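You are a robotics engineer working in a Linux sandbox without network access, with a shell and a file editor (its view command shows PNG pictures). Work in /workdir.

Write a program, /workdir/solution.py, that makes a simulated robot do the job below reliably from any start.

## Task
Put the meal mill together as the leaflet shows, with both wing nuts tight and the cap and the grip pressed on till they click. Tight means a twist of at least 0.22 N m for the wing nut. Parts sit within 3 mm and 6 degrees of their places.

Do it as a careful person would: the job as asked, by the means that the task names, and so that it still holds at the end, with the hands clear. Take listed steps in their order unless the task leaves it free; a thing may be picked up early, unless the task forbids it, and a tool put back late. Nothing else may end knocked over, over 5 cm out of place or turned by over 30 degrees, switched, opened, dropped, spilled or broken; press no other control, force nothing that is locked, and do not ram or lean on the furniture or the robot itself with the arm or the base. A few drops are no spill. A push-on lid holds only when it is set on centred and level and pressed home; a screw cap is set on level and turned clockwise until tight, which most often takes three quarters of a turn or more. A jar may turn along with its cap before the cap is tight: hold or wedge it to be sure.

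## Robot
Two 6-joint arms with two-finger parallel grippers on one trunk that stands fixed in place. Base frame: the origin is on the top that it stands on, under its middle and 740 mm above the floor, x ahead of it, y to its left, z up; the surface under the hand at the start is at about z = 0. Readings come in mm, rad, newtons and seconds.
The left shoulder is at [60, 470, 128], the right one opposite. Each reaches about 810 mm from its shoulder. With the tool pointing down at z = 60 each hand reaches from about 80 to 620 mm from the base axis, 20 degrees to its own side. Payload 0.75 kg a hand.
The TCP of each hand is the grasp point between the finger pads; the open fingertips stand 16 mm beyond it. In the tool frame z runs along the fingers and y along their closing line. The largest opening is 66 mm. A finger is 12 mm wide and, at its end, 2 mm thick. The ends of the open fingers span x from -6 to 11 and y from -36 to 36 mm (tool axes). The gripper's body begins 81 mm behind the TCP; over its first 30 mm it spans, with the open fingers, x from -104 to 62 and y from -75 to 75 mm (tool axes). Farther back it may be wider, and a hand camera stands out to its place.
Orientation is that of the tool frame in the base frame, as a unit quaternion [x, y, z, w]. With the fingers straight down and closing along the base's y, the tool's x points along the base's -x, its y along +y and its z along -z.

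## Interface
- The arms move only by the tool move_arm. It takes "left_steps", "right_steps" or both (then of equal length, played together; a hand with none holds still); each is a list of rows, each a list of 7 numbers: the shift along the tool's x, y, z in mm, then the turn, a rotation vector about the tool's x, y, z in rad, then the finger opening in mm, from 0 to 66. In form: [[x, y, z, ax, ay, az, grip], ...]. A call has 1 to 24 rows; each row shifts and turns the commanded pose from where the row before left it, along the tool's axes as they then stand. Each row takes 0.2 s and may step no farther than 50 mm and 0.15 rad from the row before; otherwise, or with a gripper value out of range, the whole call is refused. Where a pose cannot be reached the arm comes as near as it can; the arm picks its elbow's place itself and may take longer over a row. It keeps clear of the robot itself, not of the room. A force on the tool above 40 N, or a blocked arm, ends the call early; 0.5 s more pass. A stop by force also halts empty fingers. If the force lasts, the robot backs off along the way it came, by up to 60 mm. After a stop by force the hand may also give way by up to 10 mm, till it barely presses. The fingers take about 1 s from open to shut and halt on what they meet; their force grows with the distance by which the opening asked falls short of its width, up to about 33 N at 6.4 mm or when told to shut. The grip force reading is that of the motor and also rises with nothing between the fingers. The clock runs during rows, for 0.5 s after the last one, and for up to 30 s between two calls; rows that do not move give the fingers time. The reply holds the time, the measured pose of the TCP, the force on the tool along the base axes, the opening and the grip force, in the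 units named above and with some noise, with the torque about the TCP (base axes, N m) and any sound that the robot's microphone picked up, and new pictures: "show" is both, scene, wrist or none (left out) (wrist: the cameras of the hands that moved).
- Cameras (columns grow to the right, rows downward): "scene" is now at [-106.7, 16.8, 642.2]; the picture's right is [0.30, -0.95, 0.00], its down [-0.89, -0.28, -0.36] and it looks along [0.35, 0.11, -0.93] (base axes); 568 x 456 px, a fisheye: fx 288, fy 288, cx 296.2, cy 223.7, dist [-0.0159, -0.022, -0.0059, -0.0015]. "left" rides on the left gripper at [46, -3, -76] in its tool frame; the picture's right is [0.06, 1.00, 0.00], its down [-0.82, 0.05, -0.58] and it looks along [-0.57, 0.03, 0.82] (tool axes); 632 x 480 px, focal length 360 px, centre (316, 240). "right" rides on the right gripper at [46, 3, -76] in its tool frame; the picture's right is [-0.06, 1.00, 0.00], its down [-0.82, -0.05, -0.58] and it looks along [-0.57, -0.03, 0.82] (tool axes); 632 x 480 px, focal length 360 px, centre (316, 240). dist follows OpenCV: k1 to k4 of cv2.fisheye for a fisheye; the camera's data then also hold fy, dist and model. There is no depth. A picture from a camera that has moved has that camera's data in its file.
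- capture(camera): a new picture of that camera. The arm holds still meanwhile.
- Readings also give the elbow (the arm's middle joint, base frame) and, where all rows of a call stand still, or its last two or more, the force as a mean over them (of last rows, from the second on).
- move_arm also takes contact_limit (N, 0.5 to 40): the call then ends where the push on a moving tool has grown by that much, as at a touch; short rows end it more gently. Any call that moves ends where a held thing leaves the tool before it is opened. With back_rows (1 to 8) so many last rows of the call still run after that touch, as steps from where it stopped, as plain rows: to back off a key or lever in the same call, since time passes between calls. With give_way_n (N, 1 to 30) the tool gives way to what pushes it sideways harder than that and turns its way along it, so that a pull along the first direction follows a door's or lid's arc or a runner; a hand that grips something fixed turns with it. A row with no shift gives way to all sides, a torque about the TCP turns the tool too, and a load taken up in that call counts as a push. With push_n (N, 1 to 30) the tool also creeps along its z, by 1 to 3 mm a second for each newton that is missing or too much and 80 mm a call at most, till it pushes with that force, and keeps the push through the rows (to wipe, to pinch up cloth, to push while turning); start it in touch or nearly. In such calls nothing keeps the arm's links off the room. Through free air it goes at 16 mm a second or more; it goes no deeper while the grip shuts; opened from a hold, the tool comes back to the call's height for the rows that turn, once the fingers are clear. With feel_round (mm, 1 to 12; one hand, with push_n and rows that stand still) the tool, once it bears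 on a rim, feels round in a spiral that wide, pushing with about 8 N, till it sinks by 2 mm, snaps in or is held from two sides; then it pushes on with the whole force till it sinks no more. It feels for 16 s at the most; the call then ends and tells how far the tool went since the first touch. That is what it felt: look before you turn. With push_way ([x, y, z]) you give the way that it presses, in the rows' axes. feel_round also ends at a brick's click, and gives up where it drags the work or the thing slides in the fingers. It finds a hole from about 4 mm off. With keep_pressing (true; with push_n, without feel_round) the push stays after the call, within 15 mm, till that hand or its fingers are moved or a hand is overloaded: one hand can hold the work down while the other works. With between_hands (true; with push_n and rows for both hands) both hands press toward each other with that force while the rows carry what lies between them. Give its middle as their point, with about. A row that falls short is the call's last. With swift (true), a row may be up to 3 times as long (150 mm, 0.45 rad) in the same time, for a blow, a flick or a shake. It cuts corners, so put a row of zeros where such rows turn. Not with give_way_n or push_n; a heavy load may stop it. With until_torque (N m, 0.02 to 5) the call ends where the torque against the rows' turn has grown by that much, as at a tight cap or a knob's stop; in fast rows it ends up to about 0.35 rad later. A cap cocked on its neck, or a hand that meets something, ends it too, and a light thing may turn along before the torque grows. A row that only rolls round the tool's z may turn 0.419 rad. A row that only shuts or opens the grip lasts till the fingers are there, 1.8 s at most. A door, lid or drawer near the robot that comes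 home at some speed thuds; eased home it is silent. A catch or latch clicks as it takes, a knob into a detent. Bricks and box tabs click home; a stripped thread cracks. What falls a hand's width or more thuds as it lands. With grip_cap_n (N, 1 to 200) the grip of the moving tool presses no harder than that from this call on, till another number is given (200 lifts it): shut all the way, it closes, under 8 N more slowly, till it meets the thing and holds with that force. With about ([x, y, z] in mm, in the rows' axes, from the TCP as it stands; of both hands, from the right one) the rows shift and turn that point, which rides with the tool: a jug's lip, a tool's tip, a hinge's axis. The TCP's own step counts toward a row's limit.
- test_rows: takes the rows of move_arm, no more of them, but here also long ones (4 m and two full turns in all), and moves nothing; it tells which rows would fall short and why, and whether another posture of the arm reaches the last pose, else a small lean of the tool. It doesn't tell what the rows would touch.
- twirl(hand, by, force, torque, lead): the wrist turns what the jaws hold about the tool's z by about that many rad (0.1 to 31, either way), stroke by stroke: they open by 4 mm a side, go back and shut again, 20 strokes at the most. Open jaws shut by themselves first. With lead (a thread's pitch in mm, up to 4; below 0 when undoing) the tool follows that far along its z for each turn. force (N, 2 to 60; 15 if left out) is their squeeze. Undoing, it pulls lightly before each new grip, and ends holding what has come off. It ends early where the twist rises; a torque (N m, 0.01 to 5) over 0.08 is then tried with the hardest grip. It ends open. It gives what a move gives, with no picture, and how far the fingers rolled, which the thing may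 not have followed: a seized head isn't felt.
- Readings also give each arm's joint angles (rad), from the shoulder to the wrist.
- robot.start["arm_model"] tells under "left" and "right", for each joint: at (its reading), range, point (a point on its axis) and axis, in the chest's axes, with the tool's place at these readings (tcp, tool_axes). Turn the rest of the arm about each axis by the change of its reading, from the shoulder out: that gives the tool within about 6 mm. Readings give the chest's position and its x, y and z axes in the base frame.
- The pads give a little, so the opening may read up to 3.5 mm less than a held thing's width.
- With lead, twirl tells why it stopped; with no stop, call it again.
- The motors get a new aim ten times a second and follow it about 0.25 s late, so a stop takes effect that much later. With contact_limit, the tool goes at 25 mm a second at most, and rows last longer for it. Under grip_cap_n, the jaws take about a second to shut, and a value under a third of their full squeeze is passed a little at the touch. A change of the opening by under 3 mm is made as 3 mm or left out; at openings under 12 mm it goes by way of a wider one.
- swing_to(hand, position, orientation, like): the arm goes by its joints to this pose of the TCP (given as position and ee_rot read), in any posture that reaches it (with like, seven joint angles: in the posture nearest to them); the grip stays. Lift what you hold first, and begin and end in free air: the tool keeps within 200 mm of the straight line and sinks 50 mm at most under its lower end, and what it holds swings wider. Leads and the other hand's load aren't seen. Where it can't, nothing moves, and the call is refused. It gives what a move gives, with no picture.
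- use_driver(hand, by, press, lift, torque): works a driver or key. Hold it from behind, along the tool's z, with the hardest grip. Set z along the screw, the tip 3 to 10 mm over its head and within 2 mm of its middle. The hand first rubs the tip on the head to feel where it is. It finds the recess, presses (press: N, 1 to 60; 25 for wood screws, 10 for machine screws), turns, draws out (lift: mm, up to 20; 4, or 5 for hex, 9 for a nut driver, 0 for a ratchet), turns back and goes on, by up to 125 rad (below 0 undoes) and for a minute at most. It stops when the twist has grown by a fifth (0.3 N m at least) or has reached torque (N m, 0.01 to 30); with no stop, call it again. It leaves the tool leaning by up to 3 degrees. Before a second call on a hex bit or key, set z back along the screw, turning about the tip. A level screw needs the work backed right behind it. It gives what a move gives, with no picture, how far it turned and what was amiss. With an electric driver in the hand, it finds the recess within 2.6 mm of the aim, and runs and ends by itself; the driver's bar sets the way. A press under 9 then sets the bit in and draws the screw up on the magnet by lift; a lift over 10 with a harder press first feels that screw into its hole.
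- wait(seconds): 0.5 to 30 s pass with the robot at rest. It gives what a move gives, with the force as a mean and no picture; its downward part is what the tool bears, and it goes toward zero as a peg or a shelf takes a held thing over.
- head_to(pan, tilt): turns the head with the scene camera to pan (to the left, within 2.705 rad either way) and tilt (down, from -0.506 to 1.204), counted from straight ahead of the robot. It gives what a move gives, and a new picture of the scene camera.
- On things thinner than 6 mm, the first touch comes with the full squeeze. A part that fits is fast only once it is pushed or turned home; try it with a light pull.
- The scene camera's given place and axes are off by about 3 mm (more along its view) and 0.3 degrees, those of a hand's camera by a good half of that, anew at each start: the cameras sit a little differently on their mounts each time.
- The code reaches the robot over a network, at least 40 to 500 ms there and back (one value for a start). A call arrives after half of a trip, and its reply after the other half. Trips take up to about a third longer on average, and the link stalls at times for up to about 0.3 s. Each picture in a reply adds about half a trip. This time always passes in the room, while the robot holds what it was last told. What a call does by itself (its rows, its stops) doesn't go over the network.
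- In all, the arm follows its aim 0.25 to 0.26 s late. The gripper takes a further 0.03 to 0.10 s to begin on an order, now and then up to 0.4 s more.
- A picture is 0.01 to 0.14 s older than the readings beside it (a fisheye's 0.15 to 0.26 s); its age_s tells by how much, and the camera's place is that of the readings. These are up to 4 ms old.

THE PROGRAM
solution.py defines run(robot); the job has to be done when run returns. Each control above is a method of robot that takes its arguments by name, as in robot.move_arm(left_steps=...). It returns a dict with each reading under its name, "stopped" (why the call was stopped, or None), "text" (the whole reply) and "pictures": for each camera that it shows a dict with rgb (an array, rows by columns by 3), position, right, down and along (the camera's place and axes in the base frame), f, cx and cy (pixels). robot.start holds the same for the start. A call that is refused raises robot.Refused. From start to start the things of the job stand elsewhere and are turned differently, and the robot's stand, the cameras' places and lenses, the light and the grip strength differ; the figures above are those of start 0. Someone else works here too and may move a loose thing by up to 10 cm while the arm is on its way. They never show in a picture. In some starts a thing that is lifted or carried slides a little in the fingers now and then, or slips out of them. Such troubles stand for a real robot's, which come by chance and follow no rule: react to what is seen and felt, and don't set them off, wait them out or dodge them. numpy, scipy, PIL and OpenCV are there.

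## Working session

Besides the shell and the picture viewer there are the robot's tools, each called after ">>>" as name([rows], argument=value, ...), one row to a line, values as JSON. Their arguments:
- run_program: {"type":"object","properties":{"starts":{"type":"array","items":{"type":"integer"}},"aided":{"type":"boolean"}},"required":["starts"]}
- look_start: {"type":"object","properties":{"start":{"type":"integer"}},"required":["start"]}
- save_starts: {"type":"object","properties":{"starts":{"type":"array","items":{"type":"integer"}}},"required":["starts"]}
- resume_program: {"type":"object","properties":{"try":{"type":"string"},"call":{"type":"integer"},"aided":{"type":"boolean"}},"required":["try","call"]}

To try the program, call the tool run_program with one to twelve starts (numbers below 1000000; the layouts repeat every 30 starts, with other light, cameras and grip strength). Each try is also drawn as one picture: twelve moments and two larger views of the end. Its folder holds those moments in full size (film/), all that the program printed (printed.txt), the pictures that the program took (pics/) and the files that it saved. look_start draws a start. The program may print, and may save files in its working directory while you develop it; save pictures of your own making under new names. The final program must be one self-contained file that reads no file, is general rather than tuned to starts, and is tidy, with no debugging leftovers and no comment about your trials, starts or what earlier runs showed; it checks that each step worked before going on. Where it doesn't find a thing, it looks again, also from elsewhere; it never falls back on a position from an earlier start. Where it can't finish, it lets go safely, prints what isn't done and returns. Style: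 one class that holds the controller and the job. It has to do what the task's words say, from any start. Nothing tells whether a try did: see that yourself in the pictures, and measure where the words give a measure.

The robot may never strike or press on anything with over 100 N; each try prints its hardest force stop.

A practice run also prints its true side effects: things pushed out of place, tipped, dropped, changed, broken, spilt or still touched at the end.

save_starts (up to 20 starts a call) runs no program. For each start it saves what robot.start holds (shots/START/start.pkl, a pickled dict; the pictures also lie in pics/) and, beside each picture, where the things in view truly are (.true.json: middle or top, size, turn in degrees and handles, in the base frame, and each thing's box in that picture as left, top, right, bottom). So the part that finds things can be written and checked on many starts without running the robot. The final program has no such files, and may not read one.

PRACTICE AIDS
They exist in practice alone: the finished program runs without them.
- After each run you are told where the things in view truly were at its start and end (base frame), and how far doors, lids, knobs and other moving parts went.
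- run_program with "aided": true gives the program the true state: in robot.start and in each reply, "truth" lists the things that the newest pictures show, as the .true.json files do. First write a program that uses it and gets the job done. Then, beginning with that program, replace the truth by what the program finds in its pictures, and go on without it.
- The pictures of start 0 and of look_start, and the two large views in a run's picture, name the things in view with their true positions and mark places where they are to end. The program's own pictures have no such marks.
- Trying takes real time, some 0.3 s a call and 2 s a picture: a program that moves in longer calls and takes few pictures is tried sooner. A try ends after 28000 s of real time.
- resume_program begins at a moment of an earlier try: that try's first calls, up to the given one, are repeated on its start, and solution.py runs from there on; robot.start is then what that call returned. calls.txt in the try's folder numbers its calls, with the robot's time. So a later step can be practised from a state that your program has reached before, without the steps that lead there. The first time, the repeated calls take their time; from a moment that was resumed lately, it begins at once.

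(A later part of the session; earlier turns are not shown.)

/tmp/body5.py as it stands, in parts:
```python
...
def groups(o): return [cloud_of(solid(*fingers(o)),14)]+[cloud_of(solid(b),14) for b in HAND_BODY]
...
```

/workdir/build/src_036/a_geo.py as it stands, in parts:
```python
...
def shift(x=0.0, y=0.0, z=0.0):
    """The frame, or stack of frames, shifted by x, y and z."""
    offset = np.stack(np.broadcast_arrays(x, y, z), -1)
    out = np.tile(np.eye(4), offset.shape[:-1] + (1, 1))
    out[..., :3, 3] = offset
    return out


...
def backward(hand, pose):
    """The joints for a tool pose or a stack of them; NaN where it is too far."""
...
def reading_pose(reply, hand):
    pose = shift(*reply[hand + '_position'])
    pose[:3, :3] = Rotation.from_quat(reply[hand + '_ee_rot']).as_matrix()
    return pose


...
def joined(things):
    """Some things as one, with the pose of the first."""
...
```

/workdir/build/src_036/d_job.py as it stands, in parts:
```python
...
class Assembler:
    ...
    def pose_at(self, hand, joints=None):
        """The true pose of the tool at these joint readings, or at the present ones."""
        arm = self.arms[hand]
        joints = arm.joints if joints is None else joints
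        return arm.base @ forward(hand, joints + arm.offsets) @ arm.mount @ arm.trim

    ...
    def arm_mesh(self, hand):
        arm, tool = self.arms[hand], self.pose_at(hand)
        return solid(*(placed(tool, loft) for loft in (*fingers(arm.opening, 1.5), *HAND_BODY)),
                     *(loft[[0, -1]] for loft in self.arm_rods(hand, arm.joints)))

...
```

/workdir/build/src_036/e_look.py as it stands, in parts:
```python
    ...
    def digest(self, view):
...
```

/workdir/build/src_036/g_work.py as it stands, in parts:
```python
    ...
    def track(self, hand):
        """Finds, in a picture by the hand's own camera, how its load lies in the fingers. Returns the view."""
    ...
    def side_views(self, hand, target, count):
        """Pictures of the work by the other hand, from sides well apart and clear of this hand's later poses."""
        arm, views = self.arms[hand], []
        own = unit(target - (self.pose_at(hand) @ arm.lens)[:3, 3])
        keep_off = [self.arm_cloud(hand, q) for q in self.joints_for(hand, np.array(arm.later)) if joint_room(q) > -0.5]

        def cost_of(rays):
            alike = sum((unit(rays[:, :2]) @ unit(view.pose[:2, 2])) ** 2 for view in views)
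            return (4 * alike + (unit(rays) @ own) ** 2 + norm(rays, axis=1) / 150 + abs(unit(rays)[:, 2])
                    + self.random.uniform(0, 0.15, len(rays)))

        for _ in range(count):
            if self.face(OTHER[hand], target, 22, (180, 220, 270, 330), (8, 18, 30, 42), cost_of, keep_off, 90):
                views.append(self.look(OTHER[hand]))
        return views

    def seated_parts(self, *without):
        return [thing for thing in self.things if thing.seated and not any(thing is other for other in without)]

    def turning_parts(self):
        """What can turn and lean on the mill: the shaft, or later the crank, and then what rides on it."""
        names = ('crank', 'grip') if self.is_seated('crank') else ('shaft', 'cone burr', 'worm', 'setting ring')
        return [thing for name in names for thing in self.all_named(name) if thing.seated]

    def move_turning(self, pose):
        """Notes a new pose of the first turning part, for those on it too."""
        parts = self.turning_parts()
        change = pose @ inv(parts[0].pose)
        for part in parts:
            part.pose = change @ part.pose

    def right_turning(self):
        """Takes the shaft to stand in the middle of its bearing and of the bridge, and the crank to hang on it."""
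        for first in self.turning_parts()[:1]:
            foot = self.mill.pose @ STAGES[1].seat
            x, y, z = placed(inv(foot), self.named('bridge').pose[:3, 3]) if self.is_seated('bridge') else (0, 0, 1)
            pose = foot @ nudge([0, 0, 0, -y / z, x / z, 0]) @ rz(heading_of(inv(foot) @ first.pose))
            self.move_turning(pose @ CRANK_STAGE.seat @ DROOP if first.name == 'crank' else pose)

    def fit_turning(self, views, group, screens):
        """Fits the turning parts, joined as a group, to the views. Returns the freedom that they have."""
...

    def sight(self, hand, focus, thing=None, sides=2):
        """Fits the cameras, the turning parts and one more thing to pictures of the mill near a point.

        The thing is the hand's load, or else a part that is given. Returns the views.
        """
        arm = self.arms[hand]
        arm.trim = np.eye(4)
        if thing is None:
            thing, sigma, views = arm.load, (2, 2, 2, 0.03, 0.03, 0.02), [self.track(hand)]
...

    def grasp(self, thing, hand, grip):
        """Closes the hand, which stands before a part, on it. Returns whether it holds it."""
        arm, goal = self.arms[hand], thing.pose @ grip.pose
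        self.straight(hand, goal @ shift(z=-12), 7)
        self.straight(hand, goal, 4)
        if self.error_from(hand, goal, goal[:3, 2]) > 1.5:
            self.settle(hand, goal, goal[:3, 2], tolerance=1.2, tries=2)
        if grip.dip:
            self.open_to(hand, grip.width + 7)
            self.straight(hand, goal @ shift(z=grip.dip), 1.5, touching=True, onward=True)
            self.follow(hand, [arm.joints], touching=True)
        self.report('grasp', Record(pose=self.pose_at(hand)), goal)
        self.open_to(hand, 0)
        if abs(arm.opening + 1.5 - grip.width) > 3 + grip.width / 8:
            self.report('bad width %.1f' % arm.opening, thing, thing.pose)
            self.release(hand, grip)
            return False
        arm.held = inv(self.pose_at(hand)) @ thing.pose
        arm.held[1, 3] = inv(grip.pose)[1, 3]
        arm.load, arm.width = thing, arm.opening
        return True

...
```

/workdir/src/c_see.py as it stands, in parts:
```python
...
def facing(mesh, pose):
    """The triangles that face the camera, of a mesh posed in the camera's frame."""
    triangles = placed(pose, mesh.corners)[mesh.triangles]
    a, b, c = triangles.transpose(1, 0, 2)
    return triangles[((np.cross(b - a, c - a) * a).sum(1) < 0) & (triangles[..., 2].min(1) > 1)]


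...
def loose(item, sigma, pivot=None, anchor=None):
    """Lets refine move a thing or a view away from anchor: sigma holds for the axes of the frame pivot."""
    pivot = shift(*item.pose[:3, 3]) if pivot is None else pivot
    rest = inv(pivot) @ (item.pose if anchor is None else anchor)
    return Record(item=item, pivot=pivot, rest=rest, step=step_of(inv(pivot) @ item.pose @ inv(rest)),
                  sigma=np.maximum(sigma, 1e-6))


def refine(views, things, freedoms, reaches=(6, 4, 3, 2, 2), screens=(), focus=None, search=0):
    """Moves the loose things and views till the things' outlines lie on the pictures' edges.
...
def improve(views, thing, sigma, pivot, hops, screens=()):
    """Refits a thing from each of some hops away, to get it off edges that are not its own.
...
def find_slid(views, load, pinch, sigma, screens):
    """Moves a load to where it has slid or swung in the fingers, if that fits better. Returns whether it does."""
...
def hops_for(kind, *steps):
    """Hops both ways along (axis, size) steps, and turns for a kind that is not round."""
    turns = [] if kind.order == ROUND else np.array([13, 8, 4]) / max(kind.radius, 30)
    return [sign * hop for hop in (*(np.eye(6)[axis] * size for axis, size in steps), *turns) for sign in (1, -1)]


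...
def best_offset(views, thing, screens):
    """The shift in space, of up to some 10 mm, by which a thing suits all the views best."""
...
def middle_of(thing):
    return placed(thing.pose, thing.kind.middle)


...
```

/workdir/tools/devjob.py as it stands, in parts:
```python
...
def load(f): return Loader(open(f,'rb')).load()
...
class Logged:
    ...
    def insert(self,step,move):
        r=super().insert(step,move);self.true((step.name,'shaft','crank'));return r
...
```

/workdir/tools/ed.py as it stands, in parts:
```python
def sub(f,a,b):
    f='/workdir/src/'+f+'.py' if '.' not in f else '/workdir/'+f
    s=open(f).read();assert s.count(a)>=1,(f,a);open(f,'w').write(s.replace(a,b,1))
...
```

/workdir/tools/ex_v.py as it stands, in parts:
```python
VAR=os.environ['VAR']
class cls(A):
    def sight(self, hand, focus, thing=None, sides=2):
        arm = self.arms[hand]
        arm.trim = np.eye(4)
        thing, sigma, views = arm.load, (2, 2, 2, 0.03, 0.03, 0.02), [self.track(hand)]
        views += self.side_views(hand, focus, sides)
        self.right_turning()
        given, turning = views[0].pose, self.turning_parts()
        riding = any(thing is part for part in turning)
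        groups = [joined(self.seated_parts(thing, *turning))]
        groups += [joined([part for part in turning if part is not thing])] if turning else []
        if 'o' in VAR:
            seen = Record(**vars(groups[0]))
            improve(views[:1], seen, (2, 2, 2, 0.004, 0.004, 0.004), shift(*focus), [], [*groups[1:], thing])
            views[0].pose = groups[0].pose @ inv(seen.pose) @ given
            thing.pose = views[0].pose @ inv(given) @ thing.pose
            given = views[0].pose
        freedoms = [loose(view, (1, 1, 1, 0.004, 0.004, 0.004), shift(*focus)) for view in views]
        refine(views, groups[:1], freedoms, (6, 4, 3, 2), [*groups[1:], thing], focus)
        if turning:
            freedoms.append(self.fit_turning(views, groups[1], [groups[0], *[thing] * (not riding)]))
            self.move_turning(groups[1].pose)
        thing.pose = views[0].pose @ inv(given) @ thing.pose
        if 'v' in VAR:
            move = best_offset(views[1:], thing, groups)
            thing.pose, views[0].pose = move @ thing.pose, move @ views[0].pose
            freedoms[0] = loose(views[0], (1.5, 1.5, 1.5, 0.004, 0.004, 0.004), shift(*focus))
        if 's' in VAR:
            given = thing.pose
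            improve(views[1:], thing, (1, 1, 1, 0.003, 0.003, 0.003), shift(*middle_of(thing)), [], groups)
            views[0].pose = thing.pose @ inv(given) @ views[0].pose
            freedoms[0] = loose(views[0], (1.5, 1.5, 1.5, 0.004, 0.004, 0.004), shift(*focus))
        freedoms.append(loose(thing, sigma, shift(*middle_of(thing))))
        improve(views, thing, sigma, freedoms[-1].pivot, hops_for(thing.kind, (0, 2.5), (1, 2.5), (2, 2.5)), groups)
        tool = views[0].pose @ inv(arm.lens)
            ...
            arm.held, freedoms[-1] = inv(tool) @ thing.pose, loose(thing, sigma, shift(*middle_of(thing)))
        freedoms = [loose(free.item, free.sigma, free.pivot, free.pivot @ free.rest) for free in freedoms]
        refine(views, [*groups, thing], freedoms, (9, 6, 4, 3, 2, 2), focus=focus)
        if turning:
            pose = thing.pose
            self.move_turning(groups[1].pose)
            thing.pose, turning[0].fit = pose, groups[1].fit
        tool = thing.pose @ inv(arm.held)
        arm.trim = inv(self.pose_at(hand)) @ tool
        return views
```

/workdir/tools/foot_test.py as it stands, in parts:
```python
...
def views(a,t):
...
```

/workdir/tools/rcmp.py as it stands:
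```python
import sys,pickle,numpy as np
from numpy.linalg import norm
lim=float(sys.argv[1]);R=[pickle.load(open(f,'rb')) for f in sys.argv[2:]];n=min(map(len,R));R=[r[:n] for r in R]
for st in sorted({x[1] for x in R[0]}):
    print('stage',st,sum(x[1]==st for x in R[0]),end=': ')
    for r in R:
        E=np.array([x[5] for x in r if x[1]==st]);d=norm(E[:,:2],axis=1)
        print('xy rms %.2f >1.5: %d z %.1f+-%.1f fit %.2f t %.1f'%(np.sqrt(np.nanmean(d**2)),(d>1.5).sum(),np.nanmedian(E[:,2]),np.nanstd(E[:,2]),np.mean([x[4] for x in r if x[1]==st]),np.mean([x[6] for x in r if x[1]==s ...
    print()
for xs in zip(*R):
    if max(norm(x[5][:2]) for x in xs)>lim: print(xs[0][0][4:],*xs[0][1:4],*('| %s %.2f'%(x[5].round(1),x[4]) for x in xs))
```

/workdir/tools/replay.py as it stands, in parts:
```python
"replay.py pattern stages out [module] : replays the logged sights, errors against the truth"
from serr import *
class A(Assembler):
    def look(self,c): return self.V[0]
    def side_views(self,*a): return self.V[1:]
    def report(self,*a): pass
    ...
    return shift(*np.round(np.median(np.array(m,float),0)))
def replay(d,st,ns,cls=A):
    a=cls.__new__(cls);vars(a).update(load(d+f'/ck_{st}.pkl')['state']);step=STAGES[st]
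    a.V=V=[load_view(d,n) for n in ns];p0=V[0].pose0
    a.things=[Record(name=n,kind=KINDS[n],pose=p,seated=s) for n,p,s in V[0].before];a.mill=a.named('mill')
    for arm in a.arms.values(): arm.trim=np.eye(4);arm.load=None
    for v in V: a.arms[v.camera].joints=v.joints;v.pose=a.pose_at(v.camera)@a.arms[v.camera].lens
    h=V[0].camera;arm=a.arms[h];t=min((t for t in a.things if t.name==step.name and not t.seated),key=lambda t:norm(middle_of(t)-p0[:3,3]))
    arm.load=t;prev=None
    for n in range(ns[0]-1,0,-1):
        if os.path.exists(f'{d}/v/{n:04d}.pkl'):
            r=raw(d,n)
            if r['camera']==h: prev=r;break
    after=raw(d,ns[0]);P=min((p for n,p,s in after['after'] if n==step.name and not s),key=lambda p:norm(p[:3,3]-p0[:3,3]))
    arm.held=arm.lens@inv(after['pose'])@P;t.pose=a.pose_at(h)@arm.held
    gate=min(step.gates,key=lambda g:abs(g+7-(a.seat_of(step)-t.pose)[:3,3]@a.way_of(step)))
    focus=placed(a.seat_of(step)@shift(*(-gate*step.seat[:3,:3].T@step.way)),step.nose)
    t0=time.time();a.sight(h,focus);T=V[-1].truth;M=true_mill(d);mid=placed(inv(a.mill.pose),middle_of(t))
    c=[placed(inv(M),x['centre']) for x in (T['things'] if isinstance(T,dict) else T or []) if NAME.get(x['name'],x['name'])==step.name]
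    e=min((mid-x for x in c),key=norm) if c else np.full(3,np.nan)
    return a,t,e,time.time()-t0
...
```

View /workdir/view/a.png

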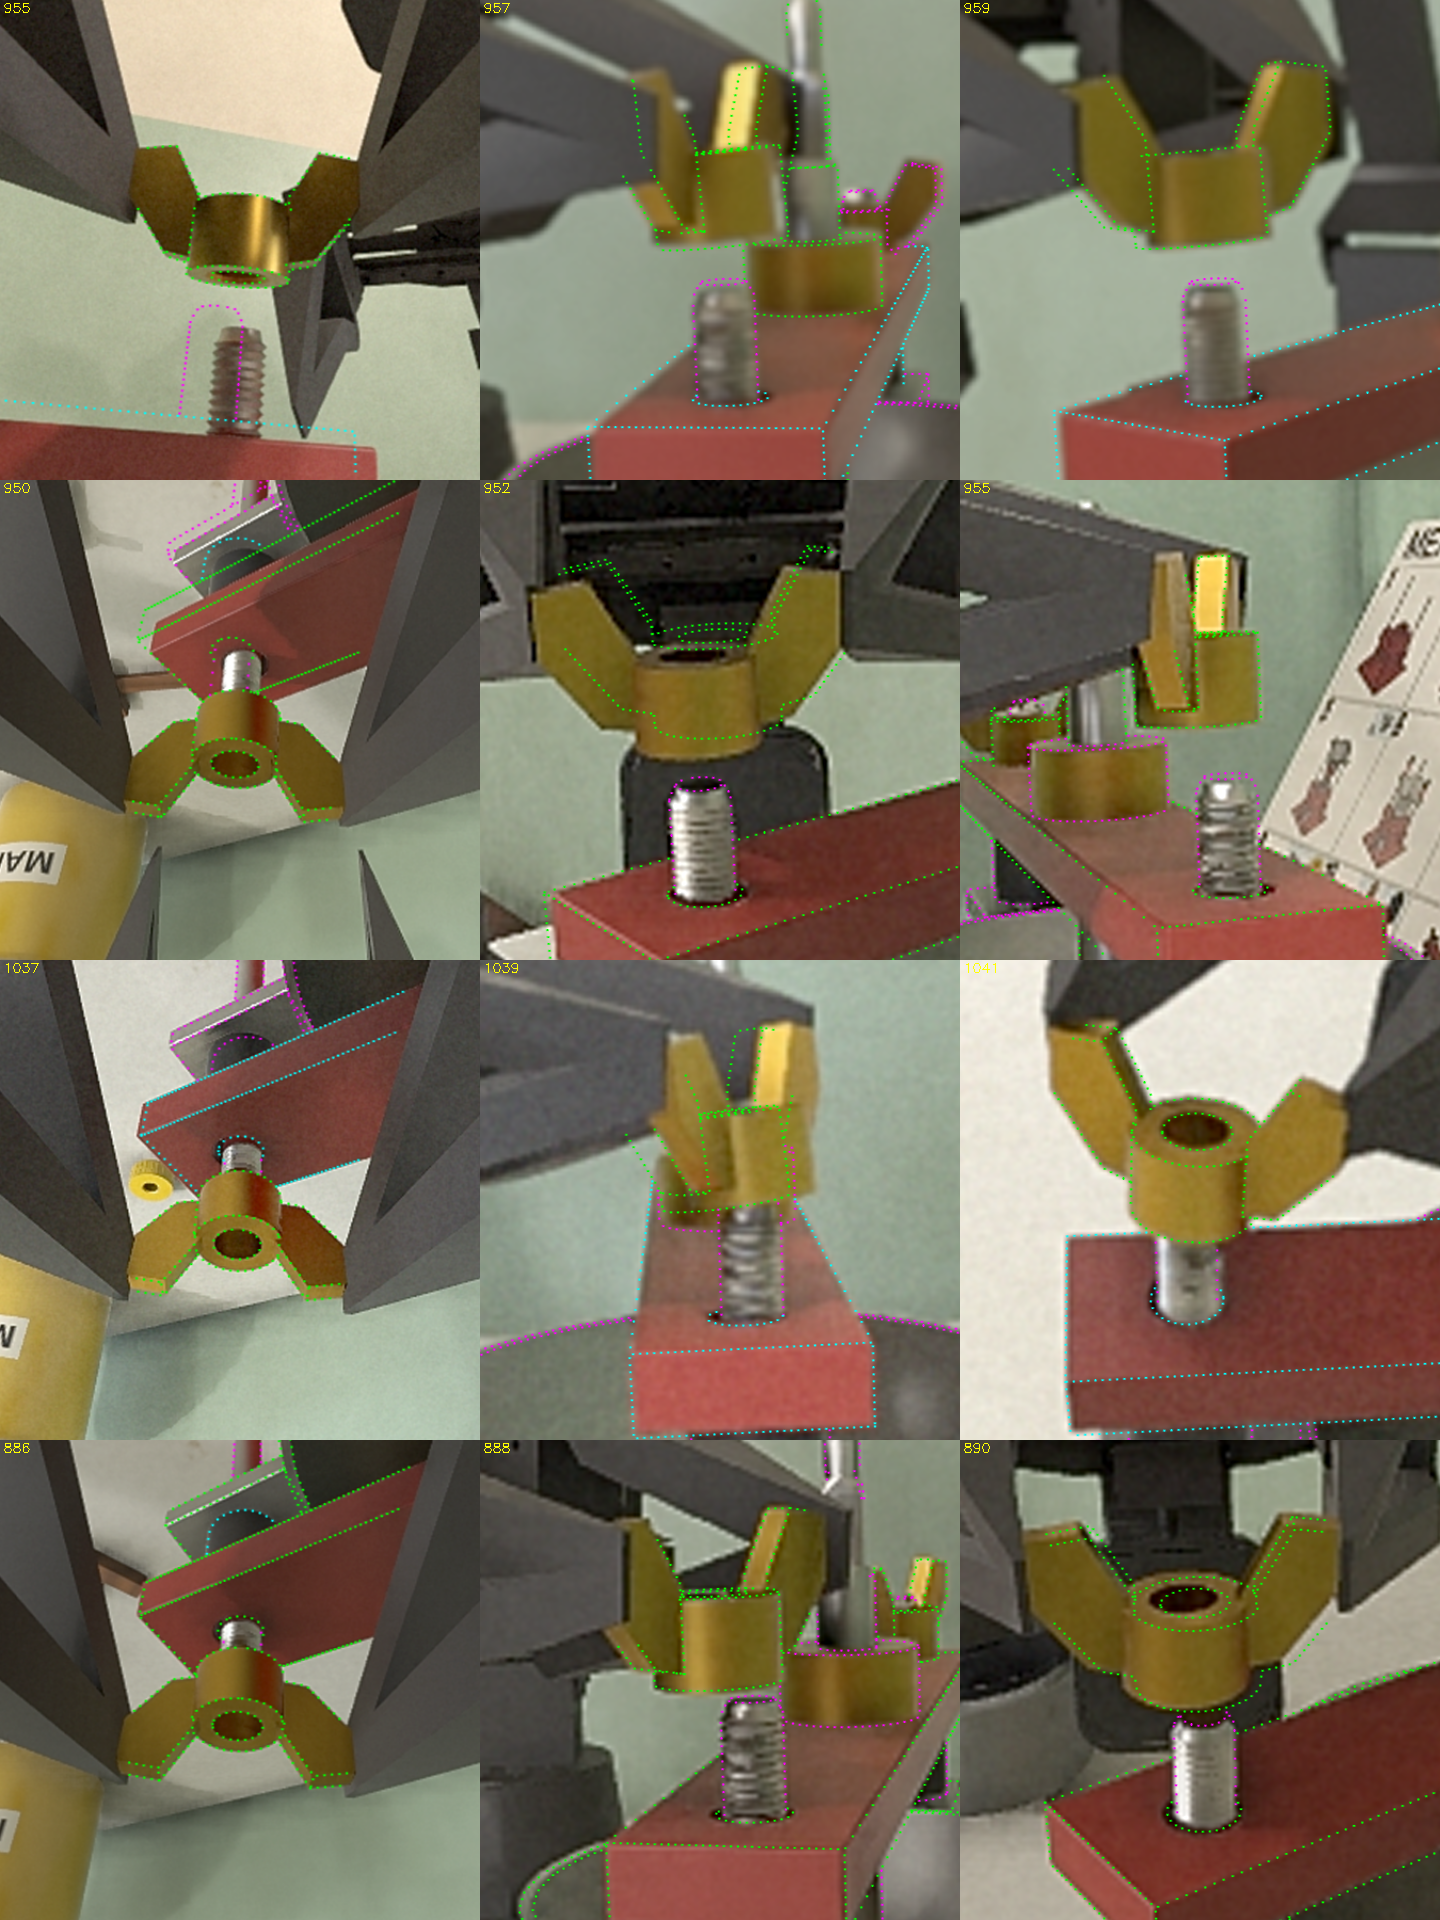

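```bash
cd /workdir/tools && python - <<'E'
import re
t=open('ex_v.py').read()
t=t.replace("""improve(views[:1], seen, (2, 2, 2, 0.004, 0.004, 0.004), shift(*focus), [], [*groups[1:], thing])""","""improve(views[:1], seen, (2.5, 2.5, 2.5, R, R, R), shift(*focus), [], [*groups[1:], thing])""")
t=t.replace("""        freedoms = [loose(view, (1, 1, 1, 0.004, 0.004, 0.004), shift(*focus)) for view in views]
""","""        freedoms = [loose(view, (1, 1, 1, 0.004, 0.004, 0.004), shift(*focus)) for view in views]
        freedoms[0].sigma[3:] = R
""")
t=t.replace("freedoms[0] = loose(views[0], (1.5, 1.5, 1.5, 0.004, 0.004, 0.004), shift(*focus))","freedoms[0] = loose(views[0], (1.5, 1.5, 1.5, R, R, R), shift(*focus))")
t=t.replace("VAR=os.environ['VAR']","VAR=os.environ['VAR'];R=0.02 if 'r' in VAR else 0.004")
t=t.replace("""        arm.trim = np.eye(4)
""","""        if 'k' in VAR and self.carry is not None:
            arm.trim = self.carry
            self.V[0].pose = self.pose_at(hand) @ arm.lens
            for v in self.V[1:]:
                v.screens[-1] = facing(self.arm_mesh(hand), inv(v.pose))
                self.digest(v)
""")
t=t.replace("""        arm.trim = inv(self.pose_at(hand)) @ tool
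""","""        arm.trim = np.eye(4)
        arm.trim = inv(self.pose_at(hand)) @ tool
""")
open('ex_v.py','w').write(t)
t=open('replay.py').read()
t=t.replace("def replay(d,st,ns,cls=A):","LAST=[None,None,None]\ndef replay(d,st,ns,cls=A):")
t=t.replace("    t0=time.time();a.sight(h,focus);","    a.carry=LAST[2] if LAST[0]==(d,st,h) and 0<ns[0]-LAST[1]<16 else None\n    t0=time.time();a.sight(h,focus);LAST[:]=(d,st,h),ns[-1],arm.trim;")
open('replay.py','w').write(t)
E
export OMP_NUM_THREADS=1 OPENBLAS_NUM_THREADS=1; (VAR=ovr python replay.py 036 "(10,11)" /tmp/rovr_nut.pkl ex_v.py > /tmp/r0a.txt 2>&1 & VAR=ovrk python replay.py 036 "(10,11)" /tmp/rovrk_nut.pkl ex_v.py > /tmp/r0b.txt 2>&1; wait); cat /tmp/r0a.txt /tmp/r0b.txt | head;  python rcmp.py 1.7 /tmp/rovr_nut.pkl /tmp/rovrk_nut.pkl
```

```text
Still running in the background as job /tmp/bash_jobs.1000/5be746f92ff0 (pid 17494).
```

```bash
cat /tmp/bash_jobs.1000/5be746f92ff0/stdout /tmp/bash_jobs.1000/5be746f92ff0/stderr
```

```text
stage 10 20: xy rms 1.23 >1.5: 4 z -1.1+-1.2 fit 0.69 t 6.5 | xy rms 1.09 >1.5: 3 z -1.1+-1.3 fit 0.68 t 6.6 | 
stage 11 39: xy rms 1.66 >1.5: 13 z -1.4+-1.5 fit 0.69 t 17.1 | xy rms 1.38 >1.5: 8 z -1.4+-1.7 fit 0.66 t 17.4 | 
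start1 11 84 [955, 957, 959] | [ 2.1 -3.4 -1.3] 0.62 | [-0.4  1.1 -1.8] 0.61
start1 11 84 [1009, 1011, 1013] | [ 0.8 -2.7 -0.7] 0.65 | [-0.8  0.4 -1.3] 0.59
start1 11 84 [1034, 1036, 1038] | [ 1.9 -3.5 -1.3] 0.58 | [ 1.5 -2.5 -1.4] 0.57
start19 11 -84 [1037, 1039, 1041] | [-3.8  0.7 -5.6] 0.69 | [-3.9  0.7 -5.6] 0.65
start19 11 -84 [1069, 1071, 1073] | [-1.4  1.2 -3.4] 0.64 | [-1.2  1.3 -3.5] 0.63
start23 11 -84 [872, 874, 876] | [ 1.6 -1.3  1. ] 0.57 | [ 1.6 -1.3  1. ] 0.57
start23 11 -84 [886, 888, 890] | [-0.8  2.3 -3.7] 0.67 | [-0.9  2.2 -3.6] 0.64
start23 11 -84 [896, 898, 901] | [ 1.3 -1.2  0.6] 0.70 | [ 1.  -1.   0.4] 0.66
start25 11 -84 [934, 936, 939] | [-1.  -1.7 -0.4] 0.67 | [-1.  -1.7 -0.4] 0.67
start25 11 -84 [966, 968, 971] | [-0.2  1.8 -5.1] 0.54 | [-0.5  1.6 -5.8] 0.49
start25 11 -84 [974, 976, 979] | [-1.  -2.  -1.2] 0.66 | [-0.7 -0.6  0.5] 0.72
start26 10 72 [754, 756, 758] | [ 0.8 -2.7 -0.4] 0.76 | [ 0.8 -2.7 -0.4] 0.76
start27 10 47 [767, 770, 773] | [-0.4  2.7 -3.1] 0.61 | [ 0.6  0.  -3. ] 0.52
```

```bash
cd /workdir/tools && python - <<'E'
import pickle,numpy as np,sys
sys.path.insert(0,'/workdir/tools')
from devjob import *
for run,a,b in (('19',1033,1043),('23',883,892),('25',964,973),('1',952,960)):
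    L=pickle.load(open(f'/workdir/runs/036_start{run}/calls.pkl','rb'))
    for c in L:
        if a<=c['n']<=b:
            r=c['reply'];print(run,c['n'],c['name'],[k for k in c['args']],'%.1f'%r['clock'],np.round(r['left_position'],1),np.round(r['left_joint angles'],3),np.round(r['left_wrist_force']))
    for n in range(a,b):
        try: v=pickle.load(open(f'/workdir/runs/036_start{run}/v/{n:04d}.pkl','rb'))
        except: continue
        T=v['truth'];T=T['things'] if isinstance(T,dict) else T
        print('    view',n,v['camera'],[(t['centre'],t['tilt'],t['yaw']) for t in T if t['name']=='wing nut' and t['centre'][2]>212])
E
```

```text
19 1033 move_arm ['left_steps'] 2426.2 [ 337.2 -187.1  213.4] [ 1.39  0.9   0.    0.78 -1.5   0.88 -1.49] [ 0. -3. -2.]
19 1034 move_arm ['left_steps'] 2427.4 [ 337.  -187.   211.3] [ 1.39  0.9   0.    0.79 -1.53  0.87 -1.46] [  3. -17.   3.]
19 1036 move_arm ['left_steps'] 2429.7 [ 337.  -187.4  214. ] [ 1.39  0.9   0.    0.78 -1.51  0.87 -1.49] [-0. -1. -5.]
19 1038 move_arm ['right_steps'] 2435.3 [ 337.1 -187.2  217.2] [ 1.39  0.9   0.    0.78 -1.51  0.87 -1.49] [ 1. -2. -3.]
19 1040 move_arm ['right_steps'] 2441.2 [ 337.2 -187.1  219.7] [ 1.39  0.89  0.    0.77 -1.51  0.87 -1.49] [ 0. -3. -3.]
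19 1042 move_arm ['left_steps'] 2452.0 [ 338.3 -190.6  225.9] [ 1.38  0.91  0.    0.64 -1.25  0.88 -1.76] [-1.  1. -3.]
19 1043 move_arm ['left_steps'] 2454.4 [ 341.6 -190.7  228.4] [ 1.37  0.92  0.    0.62 -1.24  0.88 -1.77] [  4. -18.   1.]
    view 1035 left [([339.0, -203.0, 214.0], 7, 60.0)]
    view 1037 left [([340.0, -204.0, 217.0], 6, 60.0)]
    view 1039 right [([340.0, -203.0, 220.0], 6, 60.0)]
    view 1041 right [([340.0, -203.0, 223.0], 7, 60.0)]
23 883 move_arm ['left_steps'] 2112.4 [330.3 -96.9 226.7] [ 1.37  0.53  0.    1.44 -1.82  0.89 -1.1 ] [0. 1. 6.]
23 885 move_arm ['left_steps'] 2114.6 [330.5 -96.7 227.2] [ 1.37  0.53  0.    1.44 -1.81  0.89 -1.12] [ 0.  2. -4.]
23 887 move_arm ['right_steps'] 2120.1 [329.7 -98.1 228.6] [ 1.37  0.52  0.    1.44 -1.8   0.88 -1.12] [ 1. -3. -4.]
23 889 move_arm ['right_steps'] 2125.2 [329.8 -97.9 230.3] [ 1.37  0.52  0.    1.44 -1.8   0.88 -1.12] [ 0. -3. -4.]
23 891 move_arm ['left_steps'] 2133.9 [335.6 -99.7 234.2] [ 1.36  0.54  0.    1.4  -1.79  0.89 -1.14] [0. 2. 1.]
23 892 move_arm ['left_steps'] 2136.1 [336.1 -99.5 234.3] [ 1.36  0.54  0.    1.4  -1.78  0.89 -1.16] [ 1. -3.  2.]
    view 884 left [([337.0, -102.0, 219.0], 1, 60.0)]
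    view 886 left [([337.0, -102.0, 220.0], 1, 60.0)]
    view 888 right [([336.0, -104.0, 222.0], 0, 59.0)]
    view 890 right [([336.0, -104.0, 224.0], 0, 59.0)]
25 965 move_arm ['left_steps'] 2360.1 [293.1 -31.5 227.1] [ 1.42  0.3   0.    1.79 -1.85  0.93 -0.88] [ 0.  1. -4.]
25 967 move_arm ['right_steps'] 2362.4 [293.  -31.7 228.9] [ 1.42  0.29  0.    1.79 -1.85  0.93 -0.89] [ 1. -2. -4.]
25 969 move_arm ['right_steps'] 2368.6 [291.9 -32.5 231.6] [ 1.42  0.29  0.    1.79 -1.85  0.92 -0.89] [ 0. -2. -3.]
25 970 move_arm ['right_steps'] 2370.5 [291.9 -32.5 232. ] [ 1.42  0.29  0.    1.79 -1.85  0.92 -0.89] [ 0. -1. -2.]
25 972 move_arm ['left_steps'] 2380.2 [294.  -32.5 230.9] [ 1.42  0.29  0.    1.77 -1.82  0.92 -0.93] [ 0. -1.  2.]
25 973 move_arm ['left_steps'] 2382.5 [295.8 -32.3 228.9] [ 1.41  0.3   0.    1.78 -1.83  0.92 -0.92] [ 1. -1.  2.]
    view 964 left [([287.0, -53.0, 220.0], 1, 59.0)]
    view 966 left [([287.0, -53.0, 224.0], 1, 60.0)]
    view 968 right [([286.0, -54.0, 227.0], 1, 59.0)]
    view 971 right [([286.0, -54.0, 229.0], 1, 59.0)]
1 952 move_arm ['left_steps'] 2389.1 [316.3 -15.9 240.1] [ 1.41  0.36  0.    1.71 -1.81  1.13  2.09] [ 1. -1.  3.]
1 953 move_arm ['left_steps'] 2391.4 [315.7 -14.7 238.8] [ 1.41  0.36  0.    1.71 -1.79  1.14  2.09] [1. 0. 3.]
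1 954 move_arm ['left_steps'] 2393.7 [315.8 -15.1 240.4] [ 1.41  0.36  0.    1.71 -1.8   1.13  2.09] [ 0. -2.  3.]
1 956 move_arm ['right_steps'] 2398.9 [315.1 -15.  239. ] [ 1.41  0.36  0.    1.71 -1.8   1.13  2.09] [ 1. -0.  2.]
1 958 move_arm ['right_steps'] 2403.4 [314.6 -14.9 238.3] [ 1.42  0.36  0.    1.71 -1.8   1.13  2.09] [0. 0. 2.]
1 960 move_arm ['left_steps'] 2423.7 [313.8 -16.3 233.8] [ 1.42  0.38  0.    1.66 -1.7   1.15  2.03] [ 1. -1.  3.]
    view 955 left [([339.0, -3.0, 227.0], 3, 74.0)]
    view 957 right [([339.0, -3.0, 226.0], 3, 74.0)]
    view 959 right [([338.0, -3.0, 225.0], 3, 74.0)]
```

```bash
cd /workdir && cp -r src build/src_036b && python - <<'E'
import sys;sys.path.insert(0,'/workdir/tools')
from ed import *
t=open('src/g_work.py').read()
i=t.index('    def sight(self, hand, focus');j=t.index('    def grasp(self')
new='''    def register(self, views, focus, thing):
        """Fits the cameras and the turning parts to pictures of the mill near a point.

        Returns the seated parts other than thing, joined in groups.
        """
        self.right_turning()
        turning = self.turning_parts()
        screens = [thing] * all(thing is not part for part in turning)
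        groups = [joined(self.seated_parts(thing, *turning))]
        groups += [joined([part for part in turning if part is not thing])] if turning else []
        freedoms = [loose(view, (1, 1, 1, 0.004, 0.004, 0.004), shift(*focus)) for view in views]
        refine(views, groups[:1], freedoms, (6, 4, 3, 2), [*groups[1:], thing], focus)
        if turning:
            freedoms.append(self.fit_turning(views, groups[1], [groups[0], *screens]))
        freedoms = [loose(free.item, free.sigma, free.pivot, free.pivot @ free.rest) for free in freedoms]
        refine(views, groups, freedoms, (9, 6, 4, 3, 2), screens, focus)
        if turning:
            self.move_turning(groups[1].pose)
            turning[0].fit = groups[1].fit
        return groups

    def sight(self, hand, focus, thing=None, sides=2):
        """Finds the true poses of the tool and of a thing, from pictures of the mill near a point.

        The thing is the hand's load, or else a part that is given. Returns the views.
        """
        arm, laden = self.arms[hand], thing is None
        arm.trim = np.eye(4)
        if laden:
            thing, sigma, own = arm.load, (2, 2, 2, 0.03, 0.03, 0.02), self.track(hand)
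        else:
            sigma = (3, 3, 0.3, 0.003, 0.003, 0.02) if thing.name == 'pan' else (1, 1, 3, 0.02, 0.02, 0.1)
            own = self.look(hand)
        read, views = self.pose_at(hand), [own, *self.side_views(hand, focus, sides)]
        groups = self.register(views, focus, thing)
        if laden:
            # The hand creeps while the other one moves, so all is taken back to the time of the first picture.
            for view in views[1:]:
                view.pose = read @ inv(view.other_tool) @ view.pose
            thing.pose = own.pose @ inv(arm.lens) @ arm.held
            offset = best_offset(views[1:], thing, groups)
            thing.pose, own.pose = offset @ thing.pose, offset @ own.pose
        free = loose(thing, sigma, shift(*middle_of(thing)))
        improve(views, thing, sigma, free.pivot, hops_for(thing.kind, (0, 2.5), (1, 2.5), (2, 2.5)), groups)
        tool = own.pose @ inv(arm.lens)
        if laden and thing.fit < 0.5 and find_slid(views[::-1], thing, tool @ PINCH, sigma, groups):
            arm.held, free = inv(tool) @ thing.pose, loose(thing, sigma, shift(*middle_of(thing)))
        freedoms = [loose(own, (1.5, 1.5, 1.5, 0.004, 0.004, 0.004), shift(*focus)),
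                    loose(thing, sigma, free.pivot, free.pivot @ free.rest)]
        refine(views, [*groups, thing], freedoms, (9, 6, 4, 3, 2, 2), focus=focus)
        arm.trim = inv(read) @ (thing.pose @ inv(arm.held) if laden else own.pose @ inv(arm.lens))
        if laden:
            thing.pose = self.pose_at(hand) @ arm.held
        return views

'''
open('src/g_work.py','w').write(t[:i]+new+t[j:])
sub('g_work','''                views.append(self.look(OTHER[hand]))
        return views''','''                views.append(self.look(OTHER[hand]))
                views[-1].other_tool = self.pose_at(hand)
        return views''')
sub('tools/replay.py','''    def side_views(self,*a): return self.V[1:]''','''    def side_views(self,hand,*a):
        for v in self.V[1:]:
            r=[c for c in self.calls if c['n']<v.n][-1]['reply'];self.arms[hand].joints=backward(hand,reading_pose(r,hand));v.other_tool=self.pose_at(hand)
        return self.V[1:]''')
sub('tools/replay.py',"    a.V=V=[load_view","    a.calls=pickle.load(open(d+'/calls.pkl','rb'));a.V=V=[load_view")
E
cd tools; cat dev.py | head -15 | cut -c1-200; export OMP_NUM_THREADS=1 OPENBLAS_NUM_THREADS=1; (python replay.py 036 "(10,11)" /tmp/r1_nut.pkl > /tmp/r0a.txt 2>&1 & python replay.py 036 "(6,7,9,12,15)" /tmp/r1_oth.pkl > /tmp/r0b.txt 2>&1; wait); cat /tmp/r0a.txt /tmp/r0b.txt | head;  python rcmp.py 9 /tmp/r0_nut.pkl /tmp/r1_nut.pkl; python rcmp.py 1.6 /tmp/r1_nut.pkl;  python rcmp.py 9 /tmp/r0_oth.pkl /tmp/r1_oth.pkl; python rcmp.py 1.6 /tmp/r1_oth.pkl
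```

```text
"""dev helpers: load the pieces in src/ as one namespace, draw overlays, fit dimensions"""
import sys,glob,pickle,os,time,json,linecache
sys.path[:0]=['/workdir','/workdir/tools']
SOURCE=''.join(open(_f).read() for _f in sorted(glob.glob('/workdir/src/[a-z]_*.py')))
linecache.cache['full.py']=(len(SOURCE),None,SOURCE.splitlines(True),'full.py')
exec(compile(SOURCE,'full.py','exec'))
from mont import mont
np.set_printoptions(precision=2,suppress=True,linewidth=200)
def cam_pose(p):
    T=shift(*p['position']);T[:3,:3]=Rotation.from_matrix(np.array([p['right'],p['down'],p['along']]).T).as_matrix();return T
def read_pose(r,h):
    T=shift(*r[h+'_position']);T[:3,:3]=Rotation.from_quat(r[h+'_ee_rot']).as_matrix();return T
def raw_view(p,pose=None,screens=()):
    image=cv2.GaussianBlur(p['rgb'].astype(np.float32),(0,0),0.7)
    return Record(image=image,rgb=p['rgb'],focal=p['f'],centre=np.array([p['cx'],p['cy']])-0.5,dist=p.get('dist'),pose=cam_pose(p) if pose is None else pose,screens=list(screens),edges=edge_map(image)
Still running in the background as job /tmp/bash_jobs.1000/e68f0dec48e2 (pid 17758).
```

```bash
cd /workdir; cat /tmp/bash_jobs.1000/e68f0dec48e2/stdout | tail -60; cat /tmp/bash_jobs.1000/e68f0dec48e2/stderr | tail -20
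```

```text
"""dev helpers: load the pieces in src/ as one namespace, draw overlays, fit dimensions"""
import sys,glob,pickle,os,time,json,linecache
sys.path[:0]=['/workdir','/workdir/tools']
SOURCE=''.join(open(_f).read() for _f in sorted(glob.glob('/workdir/src/[a-z]_*.py')))
linecache.cache['full.py']=(len(SOURCE),None,SOURCE.splitlines(True),'full.py')
exec(compile(SOURCE,'full.py','exec'))
from mont import mont
np.set_printoptions(precision=2,suppress=True,linewidth=200)
def cam_pose(p):
    T=shift(*p['position']);T[:3,:3]=Rotation.from_matrix(np.array([p['right'],p['down'],p['along']]).T).as_matrix();return T
def read_pose(r,h):
    T=shift(*r[h+'_position']);T[:3,:3]=Rotation.from_quat(r[h+'_ee_rot']).as_matrix();return T
def raw_view(p,pose=None,screens=()):
    image=cv2.GaussianBlur(p['rgb'].astype(np.float32),(0,0),0.7)
    return Record(image=image,rgb=p['rgb'],focal=p['f'],centre=np.array([p['cx'],p['cy']])-0.5,dist=p.get('dist'),pose=cam_pose(p) if pose is None else pose,screens=list(screens),edges=edge_map(image)
stage 10 20: xy rms 2.93 >1.5: 16 z -0.7+-2.2 fit 0.54 t 5.2 | xy rms 0.58 >1.5: 0 z -1.6+-0.6 fit 0.72 t 6.4 | 
stage 11 39: xy rms 3.24 >1.5: 31 z 0.5+-3.2 fit 0.54 t 11.1 | xy rms 0.81 >1.5: 1 z -1.8+-0.4 fit 0.76 t 14.5 | 
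stage 10 20: xy rms 0.58 >1.5: 0 z -1.6+-0.6 fit 0.72 t 6.4 | 
stage 11 39: xy rms 0.81 >1.5: 1 z -1.8+-0.4 fit 0.76 t 14.5 | 
start1 11 84 [1009, 1011, 1013] | [ 0.4 -2.9 -1.5] 0.68
stage 6 14: xy rms 1.43 >1.5: 4 z -2.0+-1.0 fit 0.63 t 3.6 | xy rms 0.78 >1.5: 0 z -1.7+-0.5 fit 0.68 t 5.0 | 
stage 7 13: xy rms 1.07 >1.5: 2 z -1.6+-0.6 fit 0.63 t 4.1 | xy rms 1.48 >1.5: 2 z -1.5+-0.4 fit 0.70 t 5.7 | 
stage 9 21: xy rms 1.02 >1.5: 3 z -2.1+-1.2 fit 0.72 t 3.7 | xy rms 0.62 >1.5: 0 z -1.6+-0.5 fit 0.83 t 5.3 | 
stage 12 14: xy rms 1.40 >1.5: 6 z -1.7+-1.4 fit 0.69 t 4.1 | xy rms 1.48 >1.5: 5 z -1.7+-0.9 fit 0.68 t 5.8 | 
stage 15 19: xy rms 1.91 >1.5: 7 z -1.6+-1.0 fit 0.69 t 5.6 | xy rms 1.62 >1.5: 3 z -1.4+-0.8 fit 0.73 t 7.8 | 
stage 6 14: xy rms 0.78 >1.5: 0 z -1.7+-0.5 fit 0.68 t 5.0 | 
stage 7 13: xy rms 1.48 >1.5: 2 z -1.5+-0.4 fit 0.70 t 5.7 | 
stage 9 21: xy rms 0.62 >1.5: 0 z -1.6+-0.5 fit 0.83 t 5.3 | 
stage 12 14: xy rms 1.48 >1.5: 5 z -1.7+-0.9 fit 0.68 t 5.8 | 
stage 15 19: xy rms 1.62 >1.5: 3 z -1.4+-0.8 fit 0.73 t 7.8 | 
start19 7 84 [520, 523, 526] | [ 0.3  3.9 -1.2] 0.64
start19 12 0 [1294, 1297, 1300] | [-1.6 -0.6 -3. ] 0.78
start19 15 0 [1482, 1484, 1486] | [ 0.6  5.4 -3.8] 0.32
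start22 12 0 [962, 964, 966] | [-1.6  2.2 -1.9] 0.64
start26 7 -12 [532, 534, 537] | [ 2.7 -0.8 -1.9] 0.67
start27 12 -24 [1180, 1182, 1184] | [-1.6 -1.3  0.4] 0.57
start27 12 -24 [1201, 1203, 1206] | [-1.5  1.  -3.2] 0.62
start27 12 -43 [1234, 1236, 1238] | [-1.  -1.6 -1.4] 0.70
start27 15 -40 [1426, 1428, 1431] | [-1.8  0.6 -2.7] 0.70
start27 15 -40 [1435, 1437, 1440] | [-1.6  0.3 -2.2] 0.71
```

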